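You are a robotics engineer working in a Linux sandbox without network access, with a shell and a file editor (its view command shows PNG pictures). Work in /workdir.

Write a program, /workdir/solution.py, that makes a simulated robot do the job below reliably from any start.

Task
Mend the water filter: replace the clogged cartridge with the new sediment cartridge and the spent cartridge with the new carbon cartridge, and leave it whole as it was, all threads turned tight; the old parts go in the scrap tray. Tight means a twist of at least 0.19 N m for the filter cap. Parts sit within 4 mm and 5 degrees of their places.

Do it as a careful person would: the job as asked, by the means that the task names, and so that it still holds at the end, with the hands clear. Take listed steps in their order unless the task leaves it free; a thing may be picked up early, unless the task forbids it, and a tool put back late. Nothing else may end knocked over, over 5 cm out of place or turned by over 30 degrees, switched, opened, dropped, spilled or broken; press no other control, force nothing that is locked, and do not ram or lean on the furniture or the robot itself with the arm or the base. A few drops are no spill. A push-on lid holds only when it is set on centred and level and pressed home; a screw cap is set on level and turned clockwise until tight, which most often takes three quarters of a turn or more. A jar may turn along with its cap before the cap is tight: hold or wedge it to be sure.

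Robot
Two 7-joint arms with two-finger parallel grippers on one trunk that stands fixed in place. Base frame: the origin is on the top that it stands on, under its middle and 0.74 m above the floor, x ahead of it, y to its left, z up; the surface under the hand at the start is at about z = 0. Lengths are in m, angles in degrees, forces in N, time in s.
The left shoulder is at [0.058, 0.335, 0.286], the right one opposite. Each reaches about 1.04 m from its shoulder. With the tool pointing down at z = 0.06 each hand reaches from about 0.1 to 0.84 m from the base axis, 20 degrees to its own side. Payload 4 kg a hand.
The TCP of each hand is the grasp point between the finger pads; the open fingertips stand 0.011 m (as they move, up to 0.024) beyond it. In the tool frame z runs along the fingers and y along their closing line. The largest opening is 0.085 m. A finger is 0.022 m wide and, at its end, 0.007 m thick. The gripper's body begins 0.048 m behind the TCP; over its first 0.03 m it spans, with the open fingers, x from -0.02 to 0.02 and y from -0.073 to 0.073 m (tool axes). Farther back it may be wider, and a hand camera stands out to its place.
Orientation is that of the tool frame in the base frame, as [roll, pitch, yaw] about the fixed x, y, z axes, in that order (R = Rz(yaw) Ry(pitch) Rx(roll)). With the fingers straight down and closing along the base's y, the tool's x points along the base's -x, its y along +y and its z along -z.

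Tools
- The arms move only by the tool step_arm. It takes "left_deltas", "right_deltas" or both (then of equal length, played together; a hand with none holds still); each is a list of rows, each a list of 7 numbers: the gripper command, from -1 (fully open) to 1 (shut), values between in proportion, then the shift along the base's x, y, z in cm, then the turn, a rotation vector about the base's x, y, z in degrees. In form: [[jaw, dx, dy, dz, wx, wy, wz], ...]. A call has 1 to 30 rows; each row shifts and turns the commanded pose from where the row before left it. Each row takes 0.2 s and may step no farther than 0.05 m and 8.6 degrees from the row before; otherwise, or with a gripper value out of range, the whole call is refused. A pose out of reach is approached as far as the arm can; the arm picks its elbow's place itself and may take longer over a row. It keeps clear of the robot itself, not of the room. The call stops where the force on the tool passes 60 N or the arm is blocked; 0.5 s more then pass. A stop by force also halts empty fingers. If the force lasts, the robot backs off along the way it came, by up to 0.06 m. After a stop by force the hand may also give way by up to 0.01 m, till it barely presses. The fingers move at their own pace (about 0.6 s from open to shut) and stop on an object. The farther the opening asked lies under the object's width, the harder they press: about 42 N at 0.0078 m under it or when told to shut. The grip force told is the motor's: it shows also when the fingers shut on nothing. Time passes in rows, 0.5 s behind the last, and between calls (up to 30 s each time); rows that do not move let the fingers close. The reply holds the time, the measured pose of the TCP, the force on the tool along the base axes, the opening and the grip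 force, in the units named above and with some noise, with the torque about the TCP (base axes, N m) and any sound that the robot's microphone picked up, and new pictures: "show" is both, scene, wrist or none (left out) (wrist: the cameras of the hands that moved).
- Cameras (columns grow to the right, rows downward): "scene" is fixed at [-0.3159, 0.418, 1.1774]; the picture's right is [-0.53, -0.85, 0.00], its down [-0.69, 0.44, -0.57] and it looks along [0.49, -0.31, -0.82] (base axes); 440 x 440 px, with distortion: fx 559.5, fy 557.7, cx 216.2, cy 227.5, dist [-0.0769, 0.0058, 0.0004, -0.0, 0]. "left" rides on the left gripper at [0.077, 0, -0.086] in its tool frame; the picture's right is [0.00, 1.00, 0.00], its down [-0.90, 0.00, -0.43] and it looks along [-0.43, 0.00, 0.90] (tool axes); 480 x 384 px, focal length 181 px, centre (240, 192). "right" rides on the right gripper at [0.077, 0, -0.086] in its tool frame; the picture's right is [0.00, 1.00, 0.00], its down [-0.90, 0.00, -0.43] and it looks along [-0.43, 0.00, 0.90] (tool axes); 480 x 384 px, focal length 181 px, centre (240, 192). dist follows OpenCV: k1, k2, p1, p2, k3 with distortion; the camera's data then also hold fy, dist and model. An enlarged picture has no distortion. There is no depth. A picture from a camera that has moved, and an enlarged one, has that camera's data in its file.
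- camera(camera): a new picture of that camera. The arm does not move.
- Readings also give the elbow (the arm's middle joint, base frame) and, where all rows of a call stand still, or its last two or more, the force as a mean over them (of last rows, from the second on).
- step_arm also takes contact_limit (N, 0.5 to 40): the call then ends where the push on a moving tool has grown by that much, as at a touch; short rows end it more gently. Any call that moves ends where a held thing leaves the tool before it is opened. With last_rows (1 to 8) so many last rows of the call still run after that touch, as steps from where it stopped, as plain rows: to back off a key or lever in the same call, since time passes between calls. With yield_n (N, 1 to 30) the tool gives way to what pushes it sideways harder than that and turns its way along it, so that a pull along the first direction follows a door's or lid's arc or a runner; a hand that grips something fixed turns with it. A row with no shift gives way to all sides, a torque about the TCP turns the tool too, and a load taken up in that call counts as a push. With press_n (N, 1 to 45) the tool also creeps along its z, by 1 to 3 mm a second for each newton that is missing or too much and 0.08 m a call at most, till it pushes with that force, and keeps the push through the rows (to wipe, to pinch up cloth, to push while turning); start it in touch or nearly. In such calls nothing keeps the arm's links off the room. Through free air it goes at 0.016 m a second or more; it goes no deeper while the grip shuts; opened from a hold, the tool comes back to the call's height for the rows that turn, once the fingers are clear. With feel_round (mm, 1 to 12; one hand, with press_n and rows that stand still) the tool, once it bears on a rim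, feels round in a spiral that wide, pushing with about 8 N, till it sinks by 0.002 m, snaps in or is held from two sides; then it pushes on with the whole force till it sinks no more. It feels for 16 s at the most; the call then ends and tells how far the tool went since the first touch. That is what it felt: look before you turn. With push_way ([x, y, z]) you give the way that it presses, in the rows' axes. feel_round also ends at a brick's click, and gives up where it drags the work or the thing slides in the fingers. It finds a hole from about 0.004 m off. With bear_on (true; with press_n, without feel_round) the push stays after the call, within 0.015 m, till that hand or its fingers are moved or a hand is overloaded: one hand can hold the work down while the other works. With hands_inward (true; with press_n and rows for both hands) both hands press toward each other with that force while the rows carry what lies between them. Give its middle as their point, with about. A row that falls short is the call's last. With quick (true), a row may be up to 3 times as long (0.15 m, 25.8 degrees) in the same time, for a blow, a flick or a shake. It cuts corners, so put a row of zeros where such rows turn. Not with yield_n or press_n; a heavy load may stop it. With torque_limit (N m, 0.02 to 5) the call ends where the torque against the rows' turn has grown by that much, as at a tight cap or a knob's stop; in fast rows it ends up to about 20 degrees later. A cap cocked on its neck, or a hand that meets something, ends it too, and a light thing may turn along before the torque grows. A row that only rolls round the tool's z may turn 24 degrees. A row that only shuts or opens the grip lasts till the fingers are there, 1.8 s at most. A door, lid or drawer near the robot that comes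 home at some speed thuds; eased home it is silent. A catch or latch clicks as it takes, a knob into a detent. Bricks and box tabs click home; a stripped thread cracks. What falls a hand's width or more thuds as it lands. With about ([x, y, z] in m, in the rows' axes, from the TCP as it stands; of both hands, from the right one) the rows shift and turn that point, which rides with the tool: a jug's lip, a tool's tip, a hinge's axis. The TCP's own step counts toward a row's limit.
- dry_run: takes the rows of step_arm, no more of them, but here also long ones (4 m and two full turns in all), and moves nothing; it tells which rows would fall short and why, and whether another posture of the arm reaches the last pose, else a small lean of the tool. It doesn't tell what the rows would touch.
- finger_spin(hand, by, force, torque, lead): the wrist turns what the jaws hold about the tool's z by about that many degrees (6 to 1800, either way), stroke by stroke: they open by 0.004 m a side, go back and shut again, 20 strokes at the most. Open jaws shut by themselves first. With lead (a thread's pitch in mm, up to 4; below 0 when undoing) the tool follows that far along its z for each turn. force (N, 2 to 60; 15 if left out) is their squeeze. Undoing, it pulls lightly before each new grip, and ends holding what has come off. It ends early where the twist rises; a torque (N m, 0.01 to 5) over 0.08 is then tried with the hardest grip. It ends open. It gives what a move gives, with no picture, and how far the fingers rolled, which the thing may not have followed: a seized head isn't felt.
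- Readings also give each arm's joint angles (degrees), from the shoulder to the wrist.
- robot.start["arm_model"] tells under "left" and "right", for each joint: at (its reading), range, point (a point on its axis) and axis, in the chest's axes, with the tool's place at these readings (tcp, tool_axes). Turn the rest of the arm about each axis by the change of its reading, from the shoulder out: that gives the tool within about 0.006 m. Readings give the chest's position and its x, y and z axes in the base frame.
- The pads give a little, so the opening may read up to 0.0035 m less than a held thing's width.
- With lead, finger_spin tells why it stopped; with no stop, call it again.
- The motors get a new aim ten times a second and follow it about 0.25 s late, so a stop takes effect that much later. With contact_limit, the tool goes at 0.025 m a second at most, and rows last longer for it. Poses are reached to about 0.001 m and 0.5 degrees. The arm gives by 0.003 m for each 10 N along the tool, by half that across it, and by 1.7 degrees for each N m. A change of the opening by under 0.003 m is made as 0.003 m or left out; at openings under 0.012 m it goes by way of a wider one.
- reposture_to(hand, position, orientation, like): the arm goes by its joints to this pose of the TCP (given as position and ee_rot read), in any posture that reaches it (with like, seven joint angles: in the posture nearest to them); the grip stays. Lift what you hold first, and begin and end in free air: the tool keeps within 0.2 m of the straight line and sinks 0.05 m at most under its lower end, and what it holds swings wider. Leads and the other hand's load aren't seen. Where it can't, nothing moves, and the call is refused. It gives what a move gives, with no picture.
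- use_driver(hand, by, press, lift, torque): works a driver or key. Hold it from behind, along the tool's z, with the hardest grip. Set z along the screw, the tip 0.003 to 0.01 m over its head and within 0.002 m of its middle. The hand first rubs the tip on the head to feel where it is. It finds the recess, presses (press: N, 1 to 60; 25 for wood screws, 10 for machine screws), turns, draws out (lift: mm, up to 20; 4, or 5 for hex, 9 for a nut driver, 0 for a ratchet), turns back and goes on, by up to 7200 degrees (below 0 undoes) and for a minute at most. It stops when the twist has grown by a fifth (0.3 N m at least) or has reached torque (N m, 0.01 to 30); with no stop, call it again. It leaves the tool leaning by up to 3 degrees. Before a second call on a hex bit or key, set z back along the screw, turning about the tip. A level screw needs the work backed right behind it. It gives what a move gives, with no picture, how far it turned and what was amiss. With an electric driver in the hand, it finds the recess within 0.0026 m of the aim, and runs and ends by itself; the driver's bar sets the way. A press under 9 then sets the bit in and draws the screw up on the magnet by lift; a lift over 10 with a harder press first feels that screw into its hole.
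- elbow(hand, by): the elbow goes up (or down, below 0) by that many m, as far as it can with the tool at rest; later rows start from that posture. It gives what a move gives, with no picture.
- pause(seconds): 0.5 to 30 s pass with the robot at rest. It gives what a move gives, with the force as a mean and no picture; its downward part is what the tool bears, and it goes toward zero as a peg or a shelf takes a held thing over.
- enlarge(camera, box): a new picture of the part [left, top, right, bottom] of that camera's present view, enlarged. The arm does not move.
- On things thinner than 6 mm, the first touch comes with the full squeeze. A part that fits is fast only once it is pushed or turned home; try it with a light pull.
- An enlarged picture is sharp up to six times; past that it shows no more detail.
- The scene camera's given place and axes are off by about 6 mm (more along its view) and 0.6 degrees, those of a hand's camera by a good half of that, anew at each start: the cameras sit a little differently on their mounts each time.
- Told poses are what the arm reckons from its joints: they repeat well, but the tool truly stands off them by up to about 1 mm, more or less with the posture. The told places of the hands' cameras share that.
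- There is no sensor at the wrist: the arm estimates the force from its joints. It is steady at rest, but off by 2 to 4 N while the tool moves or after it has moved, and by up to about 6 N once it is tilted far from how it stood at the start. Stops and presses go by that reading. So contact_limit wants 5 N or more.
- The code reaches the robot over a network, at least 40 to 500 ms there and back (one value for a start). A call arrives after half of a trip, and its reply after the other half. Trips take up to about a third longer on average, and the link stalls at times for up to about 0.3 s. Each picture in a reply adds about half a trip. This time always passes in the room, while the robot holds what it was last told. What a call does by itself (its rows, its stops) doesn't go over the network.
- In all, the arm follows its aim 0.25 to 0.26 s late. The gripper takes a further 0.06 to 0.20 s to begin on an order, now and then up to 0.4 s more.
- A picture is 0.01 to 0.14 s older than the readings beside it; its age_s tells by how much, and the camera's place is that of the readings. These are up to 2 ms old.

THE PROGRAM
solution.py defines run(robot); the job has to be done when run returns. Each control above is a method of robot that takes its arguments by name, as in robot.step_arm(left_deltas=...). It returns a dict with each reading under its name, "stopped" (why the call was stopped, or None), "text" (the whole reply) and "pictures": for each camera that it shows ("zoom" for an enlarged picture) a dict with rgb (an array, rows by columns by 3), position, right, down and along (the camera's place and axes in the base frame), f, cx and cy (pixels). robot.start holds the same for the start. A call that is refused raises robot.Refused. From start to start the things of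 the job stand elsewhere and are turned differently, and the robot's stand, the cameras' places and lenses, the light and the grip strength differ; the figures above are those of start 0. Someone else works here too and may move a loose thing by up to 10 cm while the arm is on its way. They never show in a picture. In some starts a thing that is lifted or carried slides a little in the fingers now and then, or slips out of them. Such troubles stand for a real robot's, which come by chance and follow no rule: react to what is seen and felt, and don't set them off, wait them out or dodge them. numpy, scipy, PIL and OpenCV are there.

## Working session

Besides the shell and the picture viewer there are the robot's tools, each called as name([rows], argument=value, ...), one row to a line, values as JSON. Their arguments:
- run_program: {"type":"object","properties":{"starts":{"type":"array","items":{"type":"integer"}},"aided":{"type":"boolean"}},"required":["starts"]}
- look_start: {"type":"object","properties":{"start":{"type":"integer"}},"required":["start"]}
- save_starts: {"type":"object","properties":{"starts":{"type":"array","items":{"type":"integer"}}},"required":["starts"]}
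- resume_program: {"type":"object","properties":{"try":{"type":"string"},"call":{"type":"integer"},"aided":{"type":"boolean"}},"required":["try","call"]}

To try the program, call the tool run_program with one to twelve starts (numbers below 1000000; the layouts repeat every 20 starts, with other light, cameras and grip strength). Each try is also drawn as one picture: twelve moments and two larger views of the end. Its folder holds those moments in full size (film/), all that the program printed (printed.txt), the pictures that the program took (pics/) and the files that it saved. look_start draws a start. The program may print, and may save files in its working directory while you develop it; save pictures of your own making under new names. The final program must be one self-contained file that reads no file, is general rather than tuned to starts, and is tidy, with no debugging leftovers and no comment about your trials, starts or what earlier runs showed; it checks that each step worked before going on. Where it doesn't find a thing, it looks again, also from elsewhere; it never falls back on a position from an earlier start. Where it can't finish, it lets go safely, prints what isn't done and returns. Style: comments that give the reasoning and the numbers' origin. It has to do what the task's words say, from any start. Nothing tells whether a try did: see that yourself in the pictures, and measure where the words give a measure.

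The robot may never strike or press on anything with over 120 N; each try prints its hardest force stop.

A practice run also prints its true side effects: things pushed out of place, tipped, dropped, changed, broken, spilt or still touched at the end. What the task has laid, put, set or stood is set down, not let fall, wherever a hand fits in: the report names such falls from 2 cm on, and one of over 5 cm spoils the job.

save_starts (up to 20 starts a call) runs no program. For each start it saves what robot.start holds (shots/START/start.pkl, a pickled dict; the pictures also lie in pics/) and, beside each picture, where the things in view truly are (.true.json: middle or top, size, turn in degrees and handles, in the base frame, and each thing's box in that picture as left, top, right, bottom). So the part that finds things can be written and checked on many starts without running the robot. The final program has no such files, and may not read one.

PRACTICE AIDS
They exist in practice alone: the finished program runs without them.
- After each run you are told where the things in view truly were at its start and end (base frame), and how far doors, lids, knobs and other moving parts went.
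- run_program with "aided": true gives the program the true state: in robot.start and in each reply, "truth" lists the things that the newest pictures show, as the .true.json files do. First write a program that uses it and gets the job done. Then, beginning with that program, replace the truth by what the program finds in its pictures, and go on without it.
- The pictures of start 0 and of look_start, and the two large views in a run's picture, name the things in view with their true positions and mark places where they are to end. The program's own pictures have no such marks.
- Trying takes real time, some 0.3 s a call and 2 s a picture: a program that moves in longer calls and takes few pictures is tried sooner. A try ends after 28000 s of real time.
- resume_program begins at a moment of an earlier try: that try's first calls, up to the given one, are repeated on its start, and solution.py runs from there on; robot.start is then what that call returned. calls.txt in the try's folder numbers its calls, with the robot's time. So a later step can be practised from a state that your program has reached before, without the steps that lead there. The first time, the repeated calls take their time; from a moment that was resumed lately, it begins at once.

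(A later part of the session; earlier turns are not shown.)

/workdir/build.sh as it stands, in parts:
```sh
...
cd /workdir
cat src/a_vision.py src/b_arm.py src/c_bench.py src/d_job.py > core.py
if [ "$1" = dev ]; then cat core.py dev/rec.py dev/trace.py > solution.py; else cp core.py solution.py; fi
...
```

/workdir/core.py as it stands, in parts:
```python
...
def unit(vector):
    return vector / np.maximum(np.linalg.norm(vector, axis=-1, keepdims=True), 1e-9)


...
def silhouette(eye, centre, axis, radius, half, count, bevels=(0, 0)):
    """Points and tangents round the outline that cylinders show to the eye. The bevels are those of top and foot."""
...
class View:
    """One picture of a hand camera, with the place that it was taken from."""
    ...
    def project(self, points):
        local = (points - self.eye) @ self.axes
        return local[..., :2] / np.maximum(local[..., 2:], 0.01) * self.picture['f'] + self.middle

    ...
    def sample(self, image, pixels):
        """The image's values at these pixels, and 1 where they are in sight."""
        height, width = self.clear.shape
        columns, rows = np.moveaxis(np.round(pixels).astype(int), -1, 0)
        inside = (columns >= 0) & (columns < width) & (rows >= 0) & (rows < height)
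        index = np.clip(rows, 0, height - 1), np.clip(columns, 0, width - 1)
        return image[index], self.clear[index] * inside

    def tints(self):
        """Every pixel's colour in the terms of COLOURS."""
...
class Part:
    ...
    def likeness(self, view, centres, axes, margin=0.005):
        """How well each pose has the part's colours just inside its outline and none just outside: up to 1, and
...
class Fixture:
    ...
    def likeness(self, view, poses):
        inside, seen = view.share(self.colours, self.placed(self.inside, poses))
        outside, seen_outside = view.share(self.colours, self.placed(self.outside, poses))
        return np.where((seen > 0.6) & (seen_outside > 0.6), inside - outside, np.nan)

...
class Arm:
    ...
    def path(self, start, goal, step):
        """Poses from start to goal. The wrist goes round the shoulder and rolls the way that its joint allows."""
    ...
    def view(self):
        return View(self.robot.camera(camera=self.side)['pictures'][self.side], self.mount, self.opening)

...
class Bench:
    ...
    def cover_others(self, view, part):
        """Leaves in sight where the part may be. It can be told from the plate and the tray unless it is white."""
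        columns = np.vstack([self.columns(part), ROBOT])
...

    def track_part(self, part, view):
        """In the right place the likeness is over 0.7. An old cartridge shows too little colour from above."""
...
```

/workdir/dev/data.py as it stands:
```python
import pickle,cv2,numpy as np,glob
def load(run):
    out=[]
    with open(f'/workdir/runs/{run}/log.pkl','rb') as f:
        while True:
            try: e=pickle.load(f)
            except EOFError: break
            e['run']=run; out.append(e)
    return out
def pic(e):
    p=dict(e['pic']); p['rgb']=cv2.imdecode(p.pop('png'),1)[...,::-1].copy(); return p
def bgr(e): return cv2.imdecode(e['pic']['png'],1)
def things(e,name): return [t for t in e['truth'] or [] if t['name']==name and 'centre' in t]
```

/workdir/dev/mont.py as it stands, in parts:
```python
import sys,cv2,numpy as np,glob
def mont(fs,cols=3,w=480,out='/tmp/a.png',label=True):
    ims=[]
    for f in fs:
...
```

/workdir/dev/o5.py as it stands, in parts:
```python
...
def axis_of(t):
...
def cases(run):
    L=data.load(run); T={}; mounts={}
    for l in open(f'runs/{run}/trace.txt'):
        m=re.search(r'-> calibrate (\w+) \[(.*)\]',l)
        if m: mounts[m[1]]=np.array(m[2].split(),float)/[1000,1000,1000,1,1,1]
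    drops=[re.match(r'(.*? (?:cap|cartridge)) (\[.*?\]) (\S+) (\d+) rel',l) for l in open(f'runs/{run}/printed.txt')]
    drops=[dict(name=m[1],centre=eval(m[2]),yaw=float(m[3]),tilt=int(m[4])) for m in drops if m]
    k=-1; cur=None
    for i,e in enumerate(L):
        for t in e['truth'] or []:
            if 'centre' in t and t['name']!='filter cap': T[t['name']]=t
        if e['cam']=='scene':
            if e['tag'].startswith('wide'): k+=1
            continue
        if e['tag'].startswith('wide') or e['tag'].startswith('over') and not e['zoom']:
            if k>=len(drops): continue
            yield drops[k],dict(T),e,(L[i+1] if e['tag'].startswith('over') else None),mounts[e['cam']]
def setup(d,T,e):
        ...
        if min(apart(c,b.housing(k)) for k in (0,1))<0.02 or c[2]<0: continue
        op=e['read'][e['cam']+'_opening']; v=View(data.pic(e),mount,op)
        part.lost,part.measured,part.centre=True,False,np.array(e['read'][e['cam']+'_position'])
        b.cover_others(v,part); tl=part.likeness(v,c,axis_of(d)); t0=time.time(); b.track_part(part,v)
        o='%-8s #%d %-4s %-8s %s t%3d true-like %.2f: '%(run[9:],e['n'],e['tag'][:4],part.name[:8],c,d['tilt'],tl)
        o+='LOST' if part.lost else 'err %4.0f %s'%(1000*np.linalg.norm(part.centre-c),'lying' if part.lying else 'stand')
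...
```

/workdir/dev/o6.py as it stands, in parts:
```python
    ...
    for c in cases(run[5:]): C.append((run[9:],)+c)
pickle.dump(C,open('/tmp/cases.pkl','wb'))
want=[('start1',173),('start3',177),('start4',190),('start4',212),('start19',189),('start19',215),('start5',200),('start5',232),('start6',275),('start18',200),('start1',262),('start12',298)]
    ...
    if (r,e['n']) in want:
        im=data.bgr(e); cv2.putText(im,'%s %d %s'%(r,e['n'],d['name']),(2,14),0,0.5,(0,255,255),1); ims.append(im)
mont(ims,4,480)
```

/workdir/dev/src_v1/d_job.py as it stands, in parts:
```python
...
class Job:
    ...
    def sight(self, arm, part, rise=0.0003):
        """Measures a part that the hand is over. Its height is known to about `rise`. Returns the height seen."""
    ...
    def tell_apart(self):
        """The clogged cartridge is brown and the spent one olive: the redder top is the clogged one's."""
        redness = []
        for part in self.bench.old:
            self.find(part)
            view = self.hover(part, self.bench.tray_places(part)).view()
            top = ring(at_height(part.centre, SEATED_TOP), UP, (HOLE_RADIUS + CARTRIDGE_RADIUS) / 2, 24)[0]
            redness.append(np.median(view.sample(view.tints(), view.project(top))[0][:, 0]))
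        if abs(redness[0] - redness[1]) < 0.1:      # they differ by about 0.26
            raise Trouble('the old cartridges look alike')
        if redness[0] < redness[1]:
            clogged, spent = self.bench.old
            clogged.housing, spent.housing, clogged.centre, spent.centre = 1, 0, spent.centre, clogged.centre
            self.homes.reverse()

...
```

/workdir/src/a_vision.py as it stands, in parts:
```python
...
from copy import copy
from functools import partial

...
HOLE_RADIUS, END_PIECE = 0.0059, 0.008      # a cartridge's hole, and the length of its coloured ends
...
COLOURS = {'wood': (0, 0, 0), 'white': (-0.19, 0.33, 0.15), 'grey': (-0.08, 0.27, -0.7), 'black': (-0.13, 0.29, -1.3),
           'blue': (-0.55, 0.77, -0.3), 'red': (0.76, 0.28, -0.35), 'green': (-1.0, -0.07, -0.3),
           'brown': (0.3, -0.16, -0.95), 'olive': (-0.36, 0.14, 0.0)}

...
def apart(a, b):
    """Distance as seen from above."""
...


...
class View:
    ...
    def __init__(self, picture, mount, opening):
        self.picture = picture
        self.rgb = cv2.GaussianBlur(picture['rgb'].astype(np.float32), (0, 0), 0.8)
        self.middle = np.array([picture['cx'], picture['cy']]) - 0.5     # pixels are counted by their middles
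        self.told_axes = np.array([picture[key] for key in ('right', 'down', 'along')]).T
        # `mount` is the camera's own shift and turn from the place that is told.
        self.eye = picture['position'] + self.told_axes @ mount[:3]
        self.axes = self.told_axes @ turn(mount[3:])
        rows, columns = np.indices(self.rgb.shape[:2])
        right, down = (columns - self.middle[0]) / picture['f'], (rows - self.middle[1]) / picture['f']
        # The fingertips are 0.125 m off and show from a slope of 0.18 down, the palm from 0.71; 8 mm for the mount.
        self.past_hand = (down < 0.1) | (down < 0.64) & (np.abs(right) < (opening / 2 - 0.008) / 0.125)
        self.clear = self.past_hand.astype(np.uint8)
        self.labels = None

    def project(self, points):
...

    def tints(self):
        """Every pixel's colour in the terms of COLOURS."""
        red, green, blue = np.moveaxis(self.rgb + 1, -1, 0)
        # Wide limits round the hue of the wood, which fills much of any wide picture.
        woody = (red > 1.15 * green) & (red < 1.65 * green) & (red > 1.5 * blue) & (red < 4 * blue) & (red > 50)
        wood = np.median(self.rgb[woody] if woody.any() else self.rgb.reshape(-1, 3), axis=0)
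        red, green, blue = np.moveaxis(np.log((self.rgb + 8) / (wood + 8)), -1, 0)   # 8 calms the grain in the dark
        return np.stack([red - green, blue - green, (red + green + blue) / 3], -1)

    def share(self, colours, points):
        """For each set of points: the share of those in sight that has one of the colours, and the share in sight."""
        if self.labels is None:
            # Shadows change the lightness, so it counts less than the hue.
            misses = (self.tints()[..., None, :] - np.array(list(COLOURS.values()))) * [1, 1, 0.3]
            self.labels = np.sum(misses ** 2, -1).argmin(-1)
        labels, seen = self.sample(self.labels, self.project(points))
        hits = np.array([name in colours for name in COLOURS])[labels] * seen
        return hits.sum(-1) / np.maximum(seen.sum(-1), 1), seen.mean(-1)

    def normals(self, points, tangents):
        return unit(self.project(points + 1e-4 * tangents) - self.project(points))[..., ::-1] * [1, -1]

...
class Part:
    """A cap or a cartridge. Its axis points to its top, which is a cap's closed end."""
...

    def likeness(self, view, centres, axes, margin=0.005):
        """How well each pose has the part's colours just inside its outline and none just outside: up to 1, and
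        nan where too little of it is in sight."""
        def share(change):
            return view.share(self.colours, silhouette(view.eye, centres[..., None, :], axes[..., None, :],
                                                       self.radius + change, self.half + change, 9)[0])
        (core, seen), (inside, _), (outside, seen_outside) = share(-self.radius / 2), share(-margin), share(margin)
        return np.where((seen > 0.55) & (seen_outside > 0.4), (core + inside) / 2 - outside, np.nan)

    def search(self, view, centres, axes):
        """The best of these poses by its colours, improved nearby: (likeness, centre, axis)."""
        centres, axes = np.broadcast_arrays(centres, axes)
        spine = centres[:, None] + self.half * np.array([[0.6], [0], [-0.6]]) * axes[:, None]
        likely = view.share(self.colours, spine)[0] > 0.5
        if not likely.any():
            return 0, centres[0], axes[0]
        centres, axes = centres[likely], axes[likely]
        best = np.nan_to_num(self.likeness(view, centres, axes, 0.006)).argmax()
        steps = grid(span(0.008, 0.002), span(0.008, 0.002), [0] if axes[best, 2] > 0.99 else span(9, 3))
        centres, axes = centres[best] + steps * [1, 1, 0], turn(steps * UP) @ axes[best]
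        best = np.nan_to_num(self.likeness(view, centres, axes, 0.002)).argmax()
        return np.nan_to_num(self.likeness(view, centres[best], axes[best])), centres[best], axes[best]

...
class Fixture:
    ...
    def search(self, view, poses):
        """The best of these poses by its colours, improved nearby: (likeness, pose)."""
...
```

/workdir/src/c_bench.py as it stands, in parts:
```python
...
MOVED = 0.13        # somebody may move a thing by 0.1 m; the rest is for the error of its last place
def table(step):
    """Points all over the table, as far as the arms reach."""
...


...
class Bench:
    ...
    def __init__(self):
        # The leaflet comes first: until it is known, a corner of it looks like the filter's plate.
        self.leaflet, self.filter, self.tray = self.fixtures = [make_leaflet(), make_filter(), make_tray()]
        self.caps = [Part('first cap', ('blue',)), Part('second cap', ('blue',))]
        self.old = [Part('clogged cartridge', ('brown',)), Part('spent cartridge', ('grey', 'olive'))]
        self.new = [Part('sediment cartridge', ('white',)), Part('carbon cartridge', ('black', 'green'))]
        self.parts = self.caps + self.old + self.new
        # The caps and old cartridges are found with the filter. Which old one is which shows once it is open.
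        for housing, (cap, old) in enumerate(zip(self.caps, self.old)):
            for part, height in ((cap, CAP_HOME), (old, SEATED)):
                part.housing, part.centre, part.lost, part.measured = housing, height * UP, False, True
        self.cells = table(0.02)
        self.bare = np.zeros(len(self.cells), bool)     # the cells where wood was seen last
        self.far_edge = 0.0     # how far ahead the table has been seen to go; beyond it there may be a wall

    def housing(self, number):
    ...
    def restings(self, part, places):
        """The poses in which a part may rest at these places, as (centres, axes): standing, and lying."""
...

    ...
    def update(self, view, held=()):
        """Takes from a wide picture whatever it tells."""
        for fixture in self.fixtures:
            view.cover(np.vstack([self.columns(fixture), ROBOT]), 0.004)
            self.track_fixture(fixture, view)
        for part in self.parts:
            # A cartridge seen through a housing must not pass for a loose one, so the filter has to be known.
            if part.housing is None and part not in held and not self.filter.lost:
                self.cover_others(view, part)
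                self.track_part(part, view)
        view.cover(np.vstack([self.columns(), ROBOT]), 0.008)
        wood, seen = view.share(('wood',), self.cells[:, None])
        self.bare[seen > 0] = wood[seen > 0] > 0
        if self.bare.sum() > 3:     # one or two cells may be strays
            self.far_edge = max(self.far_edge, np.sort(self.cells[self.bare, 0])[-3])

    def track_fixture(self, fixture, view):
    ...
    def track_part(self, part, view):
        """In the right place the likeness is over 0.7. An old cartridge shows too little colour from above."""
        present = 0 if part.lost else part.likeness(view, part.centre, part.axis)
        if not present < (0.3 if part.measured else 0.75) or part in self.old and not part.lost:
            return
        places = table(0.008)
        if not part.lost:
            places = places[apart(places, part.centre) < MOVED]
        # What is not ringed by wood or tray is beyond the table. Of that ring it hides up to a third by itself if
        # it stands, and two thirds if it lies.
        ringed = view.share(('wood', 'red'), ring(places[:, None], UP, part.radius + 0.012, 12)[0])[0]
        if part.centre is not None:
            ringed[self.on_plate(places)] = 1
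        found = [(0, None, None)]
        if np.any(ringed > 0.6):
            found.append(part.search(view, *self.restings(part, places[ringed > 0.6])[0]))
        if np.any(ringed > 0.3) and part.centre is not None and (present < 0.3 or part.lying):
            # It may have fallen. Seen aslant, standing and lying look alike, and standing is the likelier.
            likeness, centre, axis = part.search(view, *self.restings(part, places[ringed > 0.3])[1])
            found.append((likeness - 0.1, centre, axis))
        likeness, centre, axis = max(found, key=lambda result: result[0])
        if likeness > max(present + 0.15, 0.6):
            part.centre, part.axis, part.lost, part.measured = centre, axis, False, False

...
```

View /tmp/a.png

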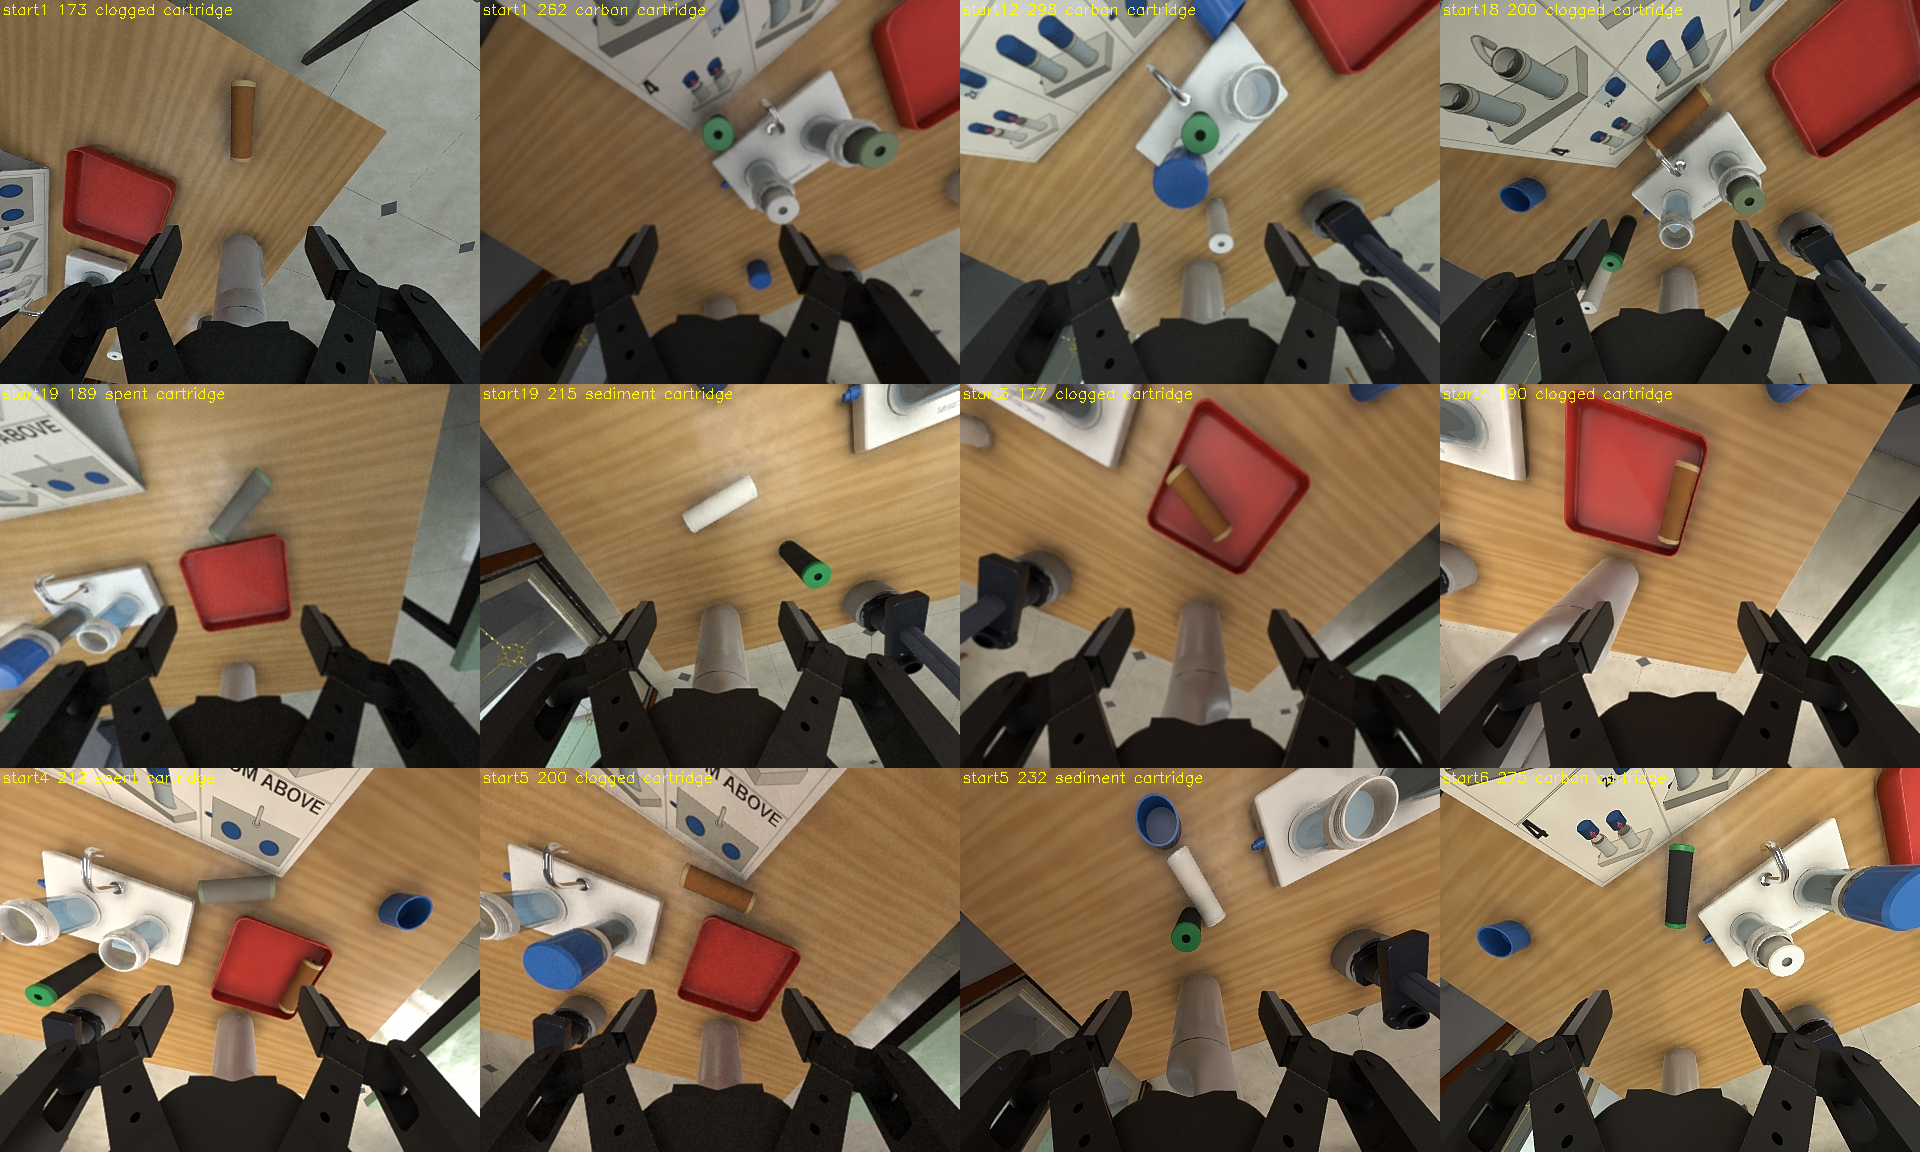

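```bash
cd /workdir && cat > dev/o7.py <<'EOF'
import sys; sys.path[:0]=['.','dev']
from o5 import *
from mont import mont
import pickle
C=pickle.load(open('/tmp/cases.pkl','rb'))
want=[('start1',173),('start3',177),('start4',212),('start19',189),('start19',215),('start5',200),('start5',232),('start6',275),('start18',200)]
PAL=np.array([(120,170,210),(255,255,255),(128,128,128),(0,0,0),(255,0,0),(0,0,255),(0,255,0),(0,60,120),(0,128,128),(255,0,255),(255,255,0)],np.uint8)
ims=[]
for r,d,T,e,z,mount in C:
    if (r,e['n']) in want:
        b,part=setup(d,T,e); c=np.array(d['centre'])
        op=e['read'][e['cam']+'_opening']; v=View(data.pic(e),mount,op)
        part.lost,part.measured,part.centre=True,False,np.array(e['read'][e['cam']+'_position'])
        b.cover_others(v,part); b.track_part(part,v); part.likeness(v,c,axis_of(d))
        im=PAL[v.labels].copy(); im[v.clear==0]=(im[v.clear==0]*0.4+[60,0,60]).astype(np.uint8)
        if not part.lost:
            for p in v.project(silhouette(v.eye,part.centre,part.axis,part.radius,part.half,15)[0]): cv2.circle(im,tuple(np.round(p).astype(int)),1,(255,0,255),-1)
        cv2.putText(im,'%s %d %s'%(r,e['n'],d['name']),(2,14),0,0.5,(0,255,255),1); ims.append(im)
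# tints of bodies
for r,d,T,e,z,mount in C:
    if d['tilt']==90 and 'cartridge' in d['name'] and z and d['centre'][2]>0:
        v=View(data.pic(e),mount,e['read'][e['cam']+'_opening']); c=np.array(d['centre']); a=axis_of(d); t=v.tints()
        body=np.median(v.sample(t,v.project(c+np.outer(np.linspace(-.04,.04,20),a)))[0],0)
        up=unit(v.eye-c); up=unit(up-a*(up@a))*.0195
        ends=np.median(v.sample(t,v.project(c+up+np.outer([-.0585,.0585],a)))[0],0)
        print(r,d['name'][:6],body,ends)
mont(ims,3,560)
EOF
python dev/o7.py | sort -k2,2
```

```text
start0 carbon [-0.248  0.388 -0.871] [-0.725  0.064 -0.073]
start1 carbon [-0.245  0.417 -0.957] [-0.708  0.046 -0.136]
start18 carbon [-0.233  0.386 -0.901] [-0.725 -0.014 -0.162]
start3 carbon [-0.235  0.401 -0.903] [-0.66   0.046 -0.048]
start4 carbon [-0.21   0.387 -0.897] [-0.744 -0.004 -0.116]
start6 carbon [-0.215  0.397 -0.868] [-0.68   0.026 -0.058]
start1 clogge [ 0.167 -0.21  -0.364] [-0.082  0.052  0.183]
start18 clogge [ 0.15  -0.117 -0.299] [-0.069  0.05   0.16 ]
start3 clogge [ 0.18  -0.168 -0.374] [-0.068  0.081  0.139]
start4 clogge [ 0.181 -0.147 -0.401] [-0.064  0.058  0.124]
start5 clogge [ 0.18  -0.192 -0.376] [-0.066  0.071  0.153]
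start6 clogge [ 0.188 -0.156 -0.426] [-0.066  0.073  0.121]
start0 sedime [-0.226  0.34   0.537] [-0.226  0.353  0.559]
start19 sedime [-0.206  0.349  0.55 ] [-0.208  0.368  0.546]
start5 sedime [-0.221  0.355  0.563] [-0.233  0.371  0.613]
start19 spent  [-0.183  0.292 -0.144] [-0.291  0.172  0.037]
start4 spent  [-0.183  0.285 -0.158] [-0.304  0.142 -0.024]
```

View /tmp/a.png

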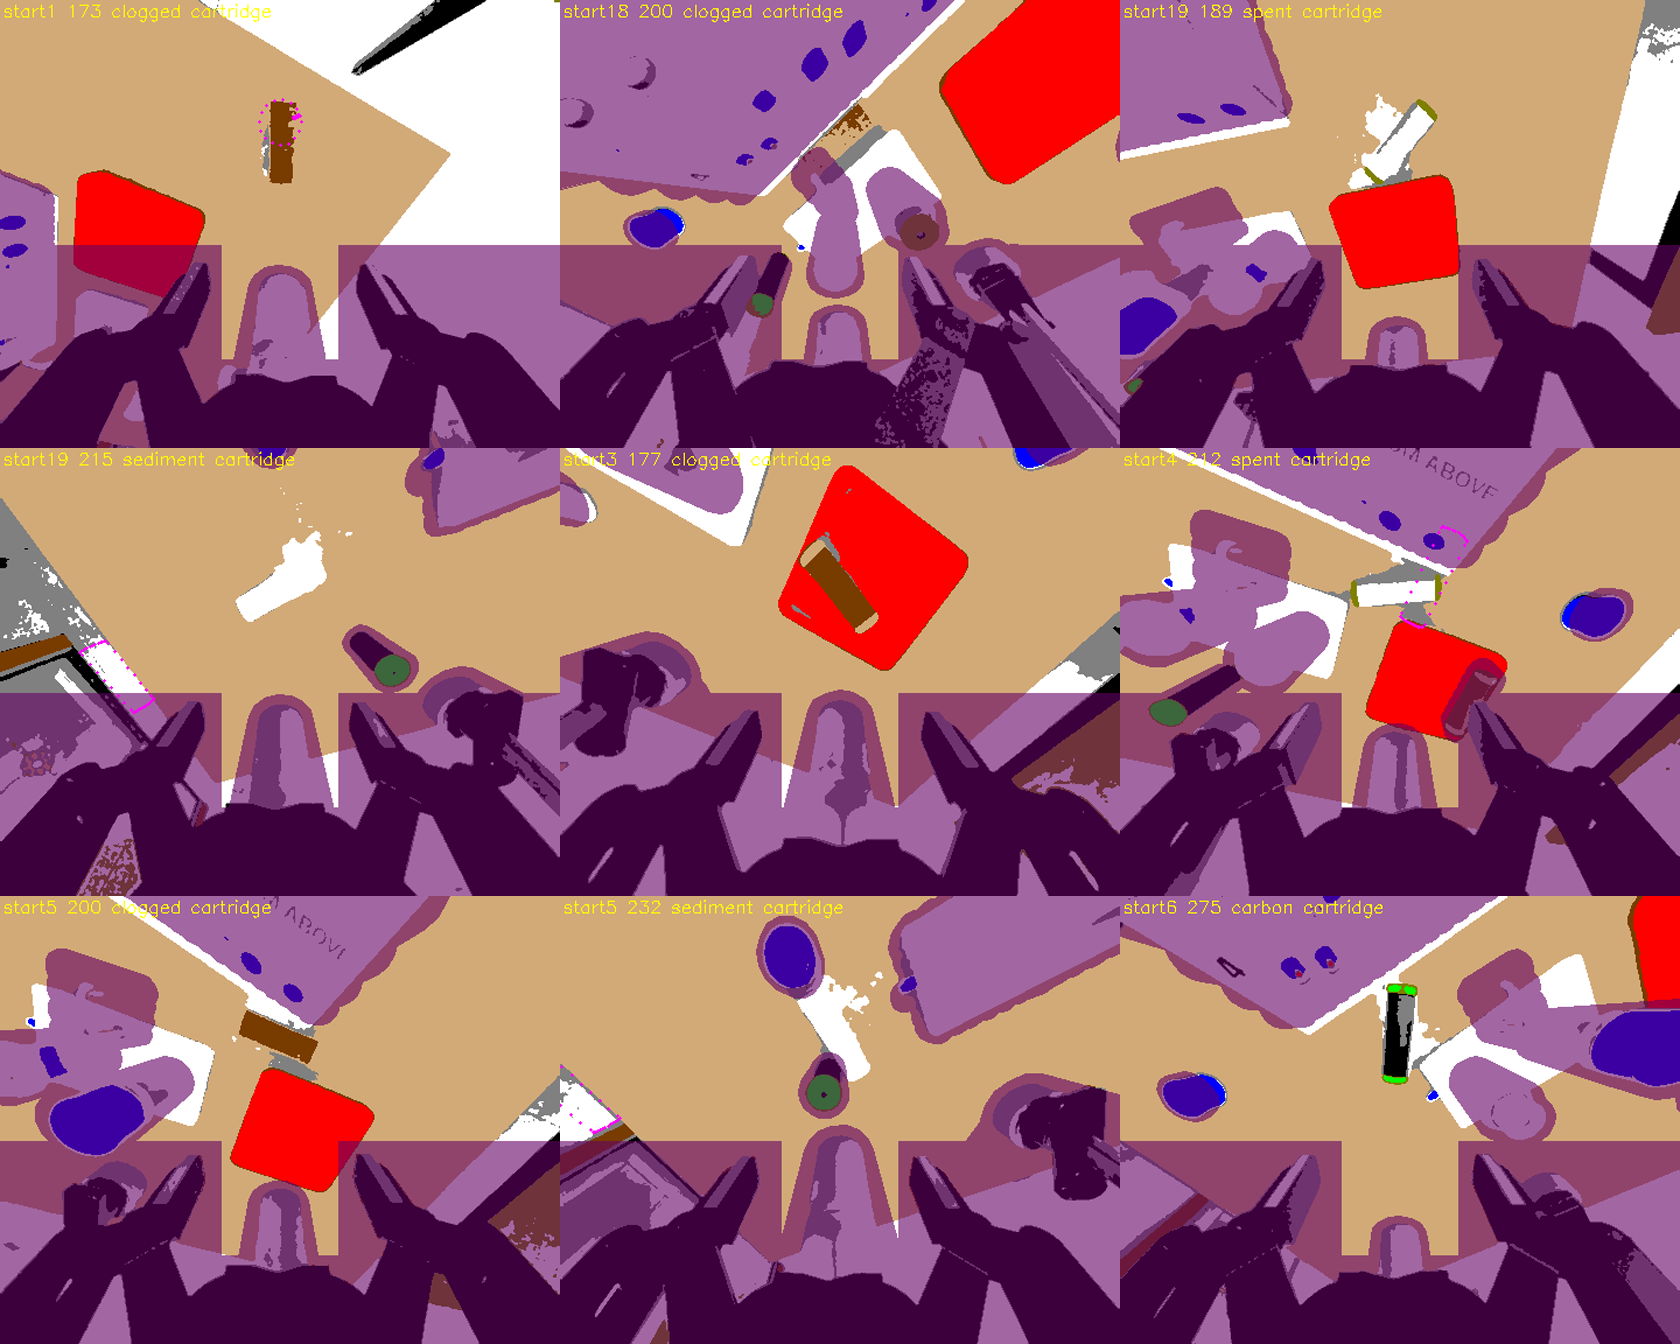

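```bash
cd /workdir && cat dev/o2.py; cat dev/o4.py | head -40; grep -h "slipped\|left the tool" runs/0{11,12,13,14}*/printed.txt runs/0{11,12,13,14}*/trace.txt | cut -c1-200 | head -20
```

```text
import sys; sys.path[:0]=['.','dev']
from core import *
import pickle,time,json,glob,types
np.set_printoptions(precision=3,suppress=True,linewidth=170)
def truth(i):
    T={}
    for f in glob.glob(f'/workdir/shots/{i}/pics/*.true.json'):
        for t in json.load(open(f))['things']:
            if 'centre' in t: T[t['name']]=t
    return T
for i in range(20):
    s=pickle.load(open(f'shots/{i}/start.pkl','rb')); T=truth(i); job=Job(types.SimpleNamespace(start=s)); b=job.bench; t0=time.time()
    for arm in job.arms: b.update(View(s['pictures'][arm.side],arm.mount,arm.opening))
    o='%2d edge %.2f '%(i,b.far_edge)
    for f,n,off in zip((b.filter,b.tray,b.leaflet),('water filter','scrap tray','leaflet'),([.028,.009],[0,0],[0,0])):
        o+=f.name[0]+(' -- ' if f.lost else ' %2.0f '%(1000*apart(f.pose[:2]+off,T[n]['centre'])))
        p=np.array([*(np.array(T[n]['centre'][:2])-off),T[n]['yaw']+90]); f.pose,f.lost=p,False
    b.move_filter(b.filter.pose)
    for p in b.new:
        o+=p.name[0]+(' -- ' if p.lost else ' %2.0f '%(1000*apart(p.centre,T[p.name]['centre'])))
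        p.centre,p.lost=np.array(T[p.name]['centre']),False
    job.sight=lambda *a:None
    def travel(arm,goal): job.last=arm,goal; arm.aim=arm.pose=goal
    job.travel=travel
    for k,p in list(enumerate(b.new))+list(enumerate(b.old)):
        try:
            arm=job.hover(p,[b.housing(k)] if p in b.new else b.tray_places(p)); y,l=yaw_and_lean(job.last[1].axes)
            o+='| %s %s t%4.0f l%2.0f '%(p.name[:2],arm.side[0],wrapped(y-arm.heading(p.centre)),l[1])
            h=p.housing; arm.pose=grasp_pose(p,arm.aim.axes); arm.hold(p)
            c=job.carry(arm,[at_height(b.housing(k),SEATED)] if p in b.new else b.tray_places(p)+p.half*UP); y,l=yaw_and_lean(job.last[1].axes); o+='>%4.0f '%wrapped(y-arm.heading(c))
            arm.held=None; p.centre=c; p.housing=k if p in b.new else None; o+='' if p in b.new else str(b.tray.own(c)[:2])
        except Trouble as t: o+='| '+str(t); arm.held=None
    print(o)
import sys; sys.path[:0]=['.','dev']
from core import *; from data import *
import pickle,time,json,glob,types
np.set_printoptions(precision=3,suppress=True,linewidth=170)
def truth(i):
    T={}
    for f in glob.glob(f'/workdir/shots/{i}/pics/*.true.json'):
        for t in json.load(open(f))['things']:
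            if 'centre' in t: T[t['name']]=t
    return T
R={n:[] for n in('filter','tray','leaflet')}
def test(v,T,tag):
    b=Bench(); v.cover(ROBOT,0.004)
    for f,n,off in zip(b.fixtures,('water filter','scrap tray','leaflet'),([.028,.009],[0,0],[0,0])):
        poses=(b.cells[:,None]+np.outer(f.turns,UP)).reshape(-1,3); c=np.array(T[n]['centre'][:2])-off
        for true in(1,0):
            sc,p=f.search(v,poses[(apart(poses,c)<0.06)==true])
            if sc>0.5:
                w,so=v.share(('wood',),f.placed(f.outside,p)); i_,si=v.share(f.colours,f.placed(f.inside,p))
                R[f.name].append((apart(p,c)<0.03,sc,w,si,so,apart(p,c),tag))
for i in range(20):
    s=pickle.load(open(f'shots/{i}/start.pkl','rb')); T=truth(i)
    for side in('left','right'): test(View(s['pictures'][side],np.zeros(6),.085),T,f'{i}{side[0]}')
for i in (1,4,5,6):
    T=truth(i)
    for k,e in enumerate(load(f'010_start{i}')):
        if not e['zoom'] and e['cam']!='scene' and k>2 and k%2: test(View(pic(e),np.zeros(6),e['read'][e['cam']+'_opening']),T,f'{i}:{k}')
for n,r in R.items():
    t=np.array([x[1:5] for x in r if x[0]]); print(n,'true',len(t),'pct 0/5/25/50 of score,wood,seen,seen_out\n',np.percentile(t,[0,5,25,50],axis=0))
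    for x in sorted([x for x in r if not x[0]],key=lambda x:-x[1])[:14]: print('   false',np.array(x[1:6]),x[6])
 552.8 #351 Trying to scrap the clogged cartridge: the clogged cartridge slipped out of the fingers.
 379.3 #190 Trying to put in the sediment cartridge: the sediment cartridge slipped out of the fingers.
 552.8 #351      step_arm r [0.239, -0.5392, 0.2396] [-180.0, 0.1, -48.5] F [-0.1, 0.5, -0.8] Tz -0.04 op 0.0123 [-92, 2, -43, 118, 2, 60, 0] stopped in row 5 (right hand): the held thing left the too
 552.8 #351 !!!!! TROUBLE the clogged cartridge slipped out of the fingers
 379.3 #190 !!!!! TROUBLE the sediment cartridge slipped out of the fingersgrep: runs/011*/trace.txt: No such file or directory
```

```bash
cd /workdir && python - <<'EOF'
import re
p='src/a_vision.py'; s=open(p).read()
s=s.replace("""           'brown': (0.3, -0.16, -0.95), 'olive': (-0.36, 0.14, 0.0)}""","""           'brown': (0.25, -0.17, -0.6), 'olive': (-0.36, 0.14, 0.0), 'coal': (-0.23, 0.4, -0.9)}""")
s=s.replace("""        self.clear = self.past_hand.astype(np.uint8)
        self.labels = None
""","""        self.clear = self.past_hand.astype(np.uint8)
""")
s=s.replace("from functools import partial","from functools import cached_property, partial")
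s=s.replace("""    def tints(self):
        \"\"\"Every pixel's colour in the terms of COLOURS.\"\"\"""","""    @cached_property
    def tints(self):
        \"\"\"Every pixel's colour in the terms of COLOURS.\"\"\"""")
old=s[s.index("    def share(self, colours, points):"):s.index("    def normals(self")]
new='''    @cached_property
    def labels(self):
        """Every pixel's nearest colour. Shadows change the lightness, so it counts less than the hue."""
        misses = (self.tints[..., None, :] - np.array(list(COLOURS.values()))) * [1, 1, 0.3]
        return np.sum(misses ** 2, -1).argmin(-1)

    def share(self, colours, points):
        """For each set of points: the share of those in sight that has one of the colours, and the share in sight."""
        labels, seen = self.sample(self.labels, self.project(points))
        hits = np.array([name in colours for name in COLOURS])[labels] * seen
        return hits.sum(-1) / np.maximum(seen.sum(-1), 1), seen.mean(-1)

    def contrast(self, inner, outer):
        """Likewise the share of pairs of points that differ in colour. The wood's grain makes up to 0.12."""
        (inner, seen), (outer, also_seen) = (self.sample(self.tints, self.project(it)) for it in (inner, outer))
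        seen = seen & also_seen
        hits = (np.linalg.norm((outer - inner) * [1, 1, 0.6], axis=-1) > 0.15) * seen
        return hits.sum(-1) / np.maximum(seen.sum(-1), 1), seen.mean(-1)

'''
s=s.replace(old,new)
old=s[s.index("    def likeness(self, view, centres, axes, margin=0.005):"):s.index("    def search(self, view, centres, axes):")]
new='''    def likeness(self, view, centres, axes, margin=0.005):
        """How well each pose has the part's colours within its outline and a change of colour across it: up to 1,
        and nan where too little of it is in sight."""
        def outline(wider, longer):
            return silhouette(view.eye, centres[..., None, :], axes[..., None, :],
                              self.radius + wider, self.half + longer, 9)[0]
        shorter = -margin - END_PIECE * ('brown' in self.colours)       # its ends have the colour of the wood
        inside = outline(-margin, shorter)
        coloured, seen = view.share(self.colours, np.concatenate([outline(-self.radius / 2, -self.half / 2), inside], -2))
        edged, seen_across = view.contrast(inside, outline(margin, margin))
        return np.where((seen > 0.55) & (seen_across > 0.4), coloured * edged, np.nan)

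'''
s=s.replace(old,new)
open(p,'w').write(s)

p='src/c_bench.py'; s=open(p).read()
s=s.replace("Part('spent cartridge', ('grey', 'olive'))","Part('spent cartridge', ('grey', 'white', 'olive'))").replace("('black', 'green')","('black', 'coal', 'green')")
s=s.replace("""        self.far_edge = 0.0     # how far ahead the table has been seen to go; beyond it there may be a wall
""","""        self.table = np.zeros((2, 2))       # its least and its greatest x and y, as far as it has been seen
""")
s=s.replace("""        \"\"\"Takes from a wide picture whatever it tells.\"\"\"
""","""        \"\"\"Takes from a wide picture whatever it tells.\"\"\"
        wooden = np.sort(self.cells[view.share(('wood',), self.cells[:, None])[0] > 0, :2], axis=0)
        if len(wooden) > 10:        # a few cells may be strays
            self.table = np.array([np.minimum(self.table[0], wooden[4]), np.maximum(self.table[1], wooden[-5])])
""")
s=s.replace("""        if self.bare.sum() > 3:     # one or two cells may be strays
            self.far_edge = max(self.far_edge, np.sort(self.cells[self.bare, 0])[-3])
""","")
old=s[s.index("        places = table(0.008)\n        if not part.lost:"):s.index("        if likeness > max(present + 0.15, 0.6):")]
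new='''        places = table(0.008)
        places = places[np.all((places[:, :2] >= self.table[0]) & (places[:, :2] <= self.table[1]), 1)]
        if not part.lost:
            places = places[apart(places, part.centre) < MOVED]
        standing, lying = self.restings(part, places)
        found = [part.search(view, *standing)]
        if part.centre is not None and (present < 0.3 or part.lying):
            # It may have fallen. Seen aslant, standing and lying look alike, and standing is the likelier.
            likeness, centre, axis = part.search(view, *lying)
            found.append((likeness - 0.05, centre, axis))
        likeness, centre, axis = max(found, key=lambda result: result[0])
'''
s=s.replace(old,new)
open(p,'w').write(s)
EOF
sed -i 's/view.tints()/view.tints/' src/d_job.py; ./build.sh dev >/dev/null; time python dev/o5.py > /tmp/o5.txt 2>&1; cut -c1-125 /tmp/o5.txt | sed 's/true-like//'
```

```text
start0   #169 wide first ca [0.667 0.403 0.029] t 89  0.97: LOST
start0   #248 wide sediment [0.378 0.273 0.02 ] t 90  1.00: LOST
start0   #251 over sediment [0.378 0.273 0.02 ] t 90  1.00: LOST | err [-1. -1. -1.] ax [1.   0.06 0.  ] yaw 93 q [0
start0   #271 wide carbon c [0.332 0.186 0.02 ] t 90  nan: LOST
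start0   #274 over carbon c [0.332 0.186 0.02 ] t 90  0.94: LOST | err [-1. -1. -1.] ax [0.34 0.94 0.  ] yaw -20 q [
start1   #139 wide first ca [0.672 0.087 0.029] t 89  nan: LOST
start1   #170 wide clogged  [ 0.183 -0.598  0.02 ] t 90  1.00: LOST
start1   #173 over clogged  [ 0.183 -0.598  0.02 ] t 90  1.00: LOST | err [ 1. -1. -1.] ax [-0.39  0.92  0.  ] yaw -
start1   #237 wide carbon c [0.589 0.192 0.063] t  0  0.79: LOST
start1   #240 over carbon c [0.589 0.192 0.063] t  0  0.98: LOST | err [ 0.  1. -1.] ax [0. 0. 1.] yaw 43 q [0.8  0.
start1   #259 wide carbon c [0.468 0.017 0.063] t  0  0.96: LOST
start1   #262 over carbon c [0.468 0.017 0.063] t  0  0.36: LOST | err [ 0.  0. -1.] ax [0. 0. 1.] yaw 28 q [0.64 0.
start1   #285 wide carbon c [ 0.335 -0.05   0.053] t 90  0.98: LOST
start1   #288 over carbon c [ 0.335 -0.05   0.053] t 90  0.93: LOST | err [ 1. -0.  1.] ax [-0.93  0.37  0.  ] yaw 6
start12  #173 wide second c [ 0.404 -0.061  0.029] t 90  1.00: LOST
start12  #176 over second c [ 0.404 -0.061  0.029] t 90  1.00: LOST | err [-0.  0.  0.] ax [ 1.   -0.01  0.  ] yaw -
start12  #201 wide spent ca [ 0.346 -0.295  0.067] t  0  0.96: LOST
start12  #204 over spent ca [ 0.346 -0.295  0.067] t  0  1.00: LOST | err [-0. -0. -5.] ax [0. 0. 1.] yaw -144 q [0.
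start12  #224 wide spent ca [ 0.347 -0.296  0.067] t  0  0.96: LOST
start12  #227 over spent ca [ 0.347 -0.296  0.067] t  0  0.98: LOST | err [-1.  0. -5.] ax [0. 0. 1.] yaw -139 q [0.
start12  #247 wide spent ca [ 0.339 -0.283  0.067] t  0  0.98: LOST
start12  #250 over spent ca [ 0.339 -0.283  0.067] t  0  1.00: LOST | err [-0.  0. -5.] ax [0. 0. 1.] yaw -136 q [0.
start12  #295 wide carbon c [0.322 0.059 0.097] t  0  nan: LOST
start12  #298 over carbon c [0.322 0.059 0.097] t  0  0.64: LOST | err [-0.  1. -1.] ax [0. 0. 1.] yaw 6 q [0.62 0.9
start14  #144 wide first ca [0.36  0.185 0.029] t 90  1.00: LOST
start14  #147 over first ca [0.36  0.185 0.029] t 90  1.00: LOST | err [ 1. -0.  0.] ax [0.99 0.11 0.  ] yaw 96 q [0
start18  #153 wide first ca [0.47  0.38  0.023] t180  0.79: LOST
start18  #156 over first ca [0.47  0.38  0.023] t180  0.45: LOST | err [ 1. -0.  0.] ax [-0. -0. -1.] yaw -98 q [0.8
start18  #176 wide second c [0.645 0.116 0.029] t 90  1.00: LOST
start18  #195 wide clogged  [0.371 0.057 0.019] t 90  nan: LOST
start18  #200 over clogged  [0.371 0.057 0.019] t 90  nan: LOST | err [ 1. -2.  1.] ax [-0.  1.  0.] yaw 0 q [0.33 0
start18  #223 wide spent ca [ 0.294 -0.228  0.067] t  0  0.98: LOST
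start18  #226 over spent ca [ 0.294 -0.228  0.067] t  0  1.00: LOST | err [-0.  1. -1.] ax [0. 0. 1.] yaw -124 q [0.
start18  #247 wide spent ca [ 0.296 -0.228  0.067] t  0  1.00: LOST
start18  #250 over spent ca [ 0.296 -0.228  0.067] t  0  1.00: LOST | err [-0.  0. -5.] ax [0. 0. 1.] yaw -113 q [0.
start18  #267 wide spent ca [ 0.293 -0.231  0.067] t  0  1.00: LOST
start18  #270 over spent ca [ 0.293 -0.231  0.067] t  0  1.00: LOST | err [-0.  0. -5.] ax [0. 0. 1.] yaw -116 q [0.
start18  #315 wide carbon c [0.377 0.282 0.02 ] t 90  0.77: LOST
start18  #318 over carbon c [0.377 0.282 0.02 ] t 90  0.89: LOST | err [ 2. -0. -1.] ax [ 1.   -0.07  0.  ] yaw 86 q
start19  #186 wide spent ca [ 0.497 -0.421  0.02 ] t 90  0.95: LOST
start19  #189 over spent ca [ 0.497 -0.421  0.02 ] t 90  0.95: LOST | err [-1.  0. -1.] ax [-0.62  0.78  0.  ] yaw 3
start19  #212 wide sediment [0.305 0.242 0.02 ] t 90  1.00: LOST
start19  #215 over sediment [0.305 0.242 0.02 ] t 90  1.00: LOST | err [ 0. -1. -1.] ax [-0.14  0.99  0.  ] yaw -172
start19  #234 wide carbon c [ 0.102 -0.243  0.02 ] t 90  0.89: LOST
start2   #143 wide first ca [0.381 0.379 0.023] t  0  1.00: LOST
start2   #146 over first ca [0.381 0.379 0.023] t  0  1.00: LOST | err [0. 1. 0.] ax [0. 0. 1.] yaw -136 q [0.84 0.8
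start2   #166 wide first ca [0.441 0.392 0.023] t180  0.93: LOST
start2   #169 over first ca [0.441 0.392 0.023] t180  0.55: LOST | LOST yaw 124 q [0.55 0.62 0.3  0.51 0.33]
start3   #140 wide first ca [0.4   0.378 0.023] t180  0.77: LOST
start3   #143 over first ca [0.4   0.378 0.023] t180  0.82: LOST | err [-0.  1.  0.] ax [-0. -0. -1.] yaw 151 q [0.9
start3   #174 wide clogged  [ 0.274 -0.21   0.024] t 90  1.00: LOST
start3   #177 over clogged  [ 0.274 -0.21   0.024] t 90  1.00: LOST | err [ 0. -0. -1.] ax [0.34 0.94 0.  ] yaw -20 
start3   #197 wide spent ca [ 0.341 -0.284  0.067] t  0  0.98: LOST
start3   #200 over spent ca [ 0.341 -0.284  0.067] t  0  1.00: LOST | err [ 0. -0. -1.] ax [0. 0. 1.] yaw -140 q [0.
start3   #219 wide spent ca [ 0.34  -0.284  0.067] t  0  1.00: LOST
start3   #222 over spent ca [ 0.34  -0.284  0.067] t  0  1.00: LOST | err [ 0.  0. -5.] ax [0. 0. 1.] yaw -132 q [0.
start3   #241 wide spent ca [ 0.342 -0.282  0.067] t  0  1.00: LOST
start3   #244 over spent ca [ 0.342 -0.282  0.067] t  0  1.00: LOST | err [ 0. -0. -5.] ax [0. 0. 1.] yaw -138 q [0.
start3   #290 wide carbon c [0.434 0.205 0.02 ] t 90  0.82: LOST
start3   #293 over carbon c [0.434 0.205 0.02 ] t 90  0.93: LOST | err [ 0.  1. -1.] ax [-0.94  0.35  0.  ] yaw 70 q
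start4   #140 wide first ca [0.38  0.261 0.023] t180  0.89: LOST
start4   #143 over first ca [0.38  0.261 0.023] t180  1.00: LOST | err [ 1. -0.  0.] ax [-0. -0. -1.] yaw 123 q [0.5
start4   #166 wide second c [ 0.435 -0.519  0.023] t180  nan: LOST
start4   #169 over second c [ 0.435 -0.519  0.023] t180  0.66: LOST | err [1. 1. 0.] ax [-0. -0. -1.] yaw -121 q [0.
start4   #187 wide clogged  [ 0.233 -0.416  0.024] t 90  0.91: LOST
start4   #190 over clogged  [ 0.233 -0.416  0.024] t 90  1.00: LOST | err [-0.  1. -1.] ax [ 1.   -0.03  0.  ] yaw -
start4   #209 wide spent ca [ 0.371 -0.228  0.02 ] t 90  1.00: LOST
start4   #212 over spent ca [ 0.371 -0.228  0.02 ] t 90  1.00: LOST | err [-0.  1. -1.] ax [-0.4   0.92  0.  ] yaw -
start4   #260 wide carbon c [0.14  0.007 0.063] t  0  0.86: LOST
start4   #265 over carbon c [0.14  0.007 0.063] t  0  1.00: LOST | err [ 0.  1. -1.] ax [0. 0. 1.] yaw 105 q [0.92 0
start4   #287 wide carbon c [ 0.129 -0.104  0.02 ] t 90  0.75: LOST
start4   #290 over carbon c [ 0.129 -0.104  0.02 ] t 90  0.98: LOST | err [-1.  0. -1.] ax [-0.22  0.98  0.  ] yaw -
start5   #149 wide first ca [0.359 0.243 0.023] t180  0.95: LOST
start5   #152 over first ca [0.359 0.243 0.023] t180  0.73: LOST | err [ 1. -0.  0.] ax [-0. -0. -1.] yaw 123 q [0.7
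start5   #197 wide clogged  [ 0.382 -0.198  0.02 ] t 90  0.81: LOST
start5   #200 over clogged  [ 0.382 -0.198  0.02 ] t 90  1.00: LOST | err [ 1.  1. -1.] ax [-0.01  1.    0.  ] yaw 1
start5   #229 wide sediment [0.256 0.235 0.019] t 90  1.00: LOST
start5   #232 over sediment [0.256 0.235 0.019] t 90  1.00: LOST | err [-0. -1.  1.] ax [1.  0.1 0. ] yaw -84 q [0.3
start5   #251 wide carbon c [0.165 0.375 0.02 ] t 90  0.91: LOST
start6   #149 wide first ca [0.545 0.375 0.023] t180  1.00: LOST
start6   #152 over first ca [0.545 0.375 0.023] t180  0.46: LOST | LOST yaw 65 q [0.58 0.23 0.42 0.27 0.33]
start6   #173 wide second c [ 0.546 -0.317  0.023] t  0  1.00: LOST
start6   #176 over second c [ 0.546 -0.317  0.023] t  0  1.00: LOST | err [-2. -2.  0.] ax [0. 0. 1.] yaw 93 q [0.57
start6   #217 wide clogged  [ 0.462 -0.31   0.02 ] t 90  1.00: LOST
start6   #220 over clogged  [ 0.462 -0.31   0.02 ] t 90  1.00: LOST | err [-0. -0. -1.] ax [0.17 0.99 0.  ] yaw 171 
start6   #272 wide carbon c [0.428 0.068 0.02 ] t 90  0.84: LOST
start6   #275 over carbon c [0.428 0.068 0.02 ] t 90  0.98: LOST | err [ 1. -0. -1.] ax [-0.76  0.65  0.  ] yaw -131
real	1m13.280s
user	1m11.555s
sys	0m1.793s
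```

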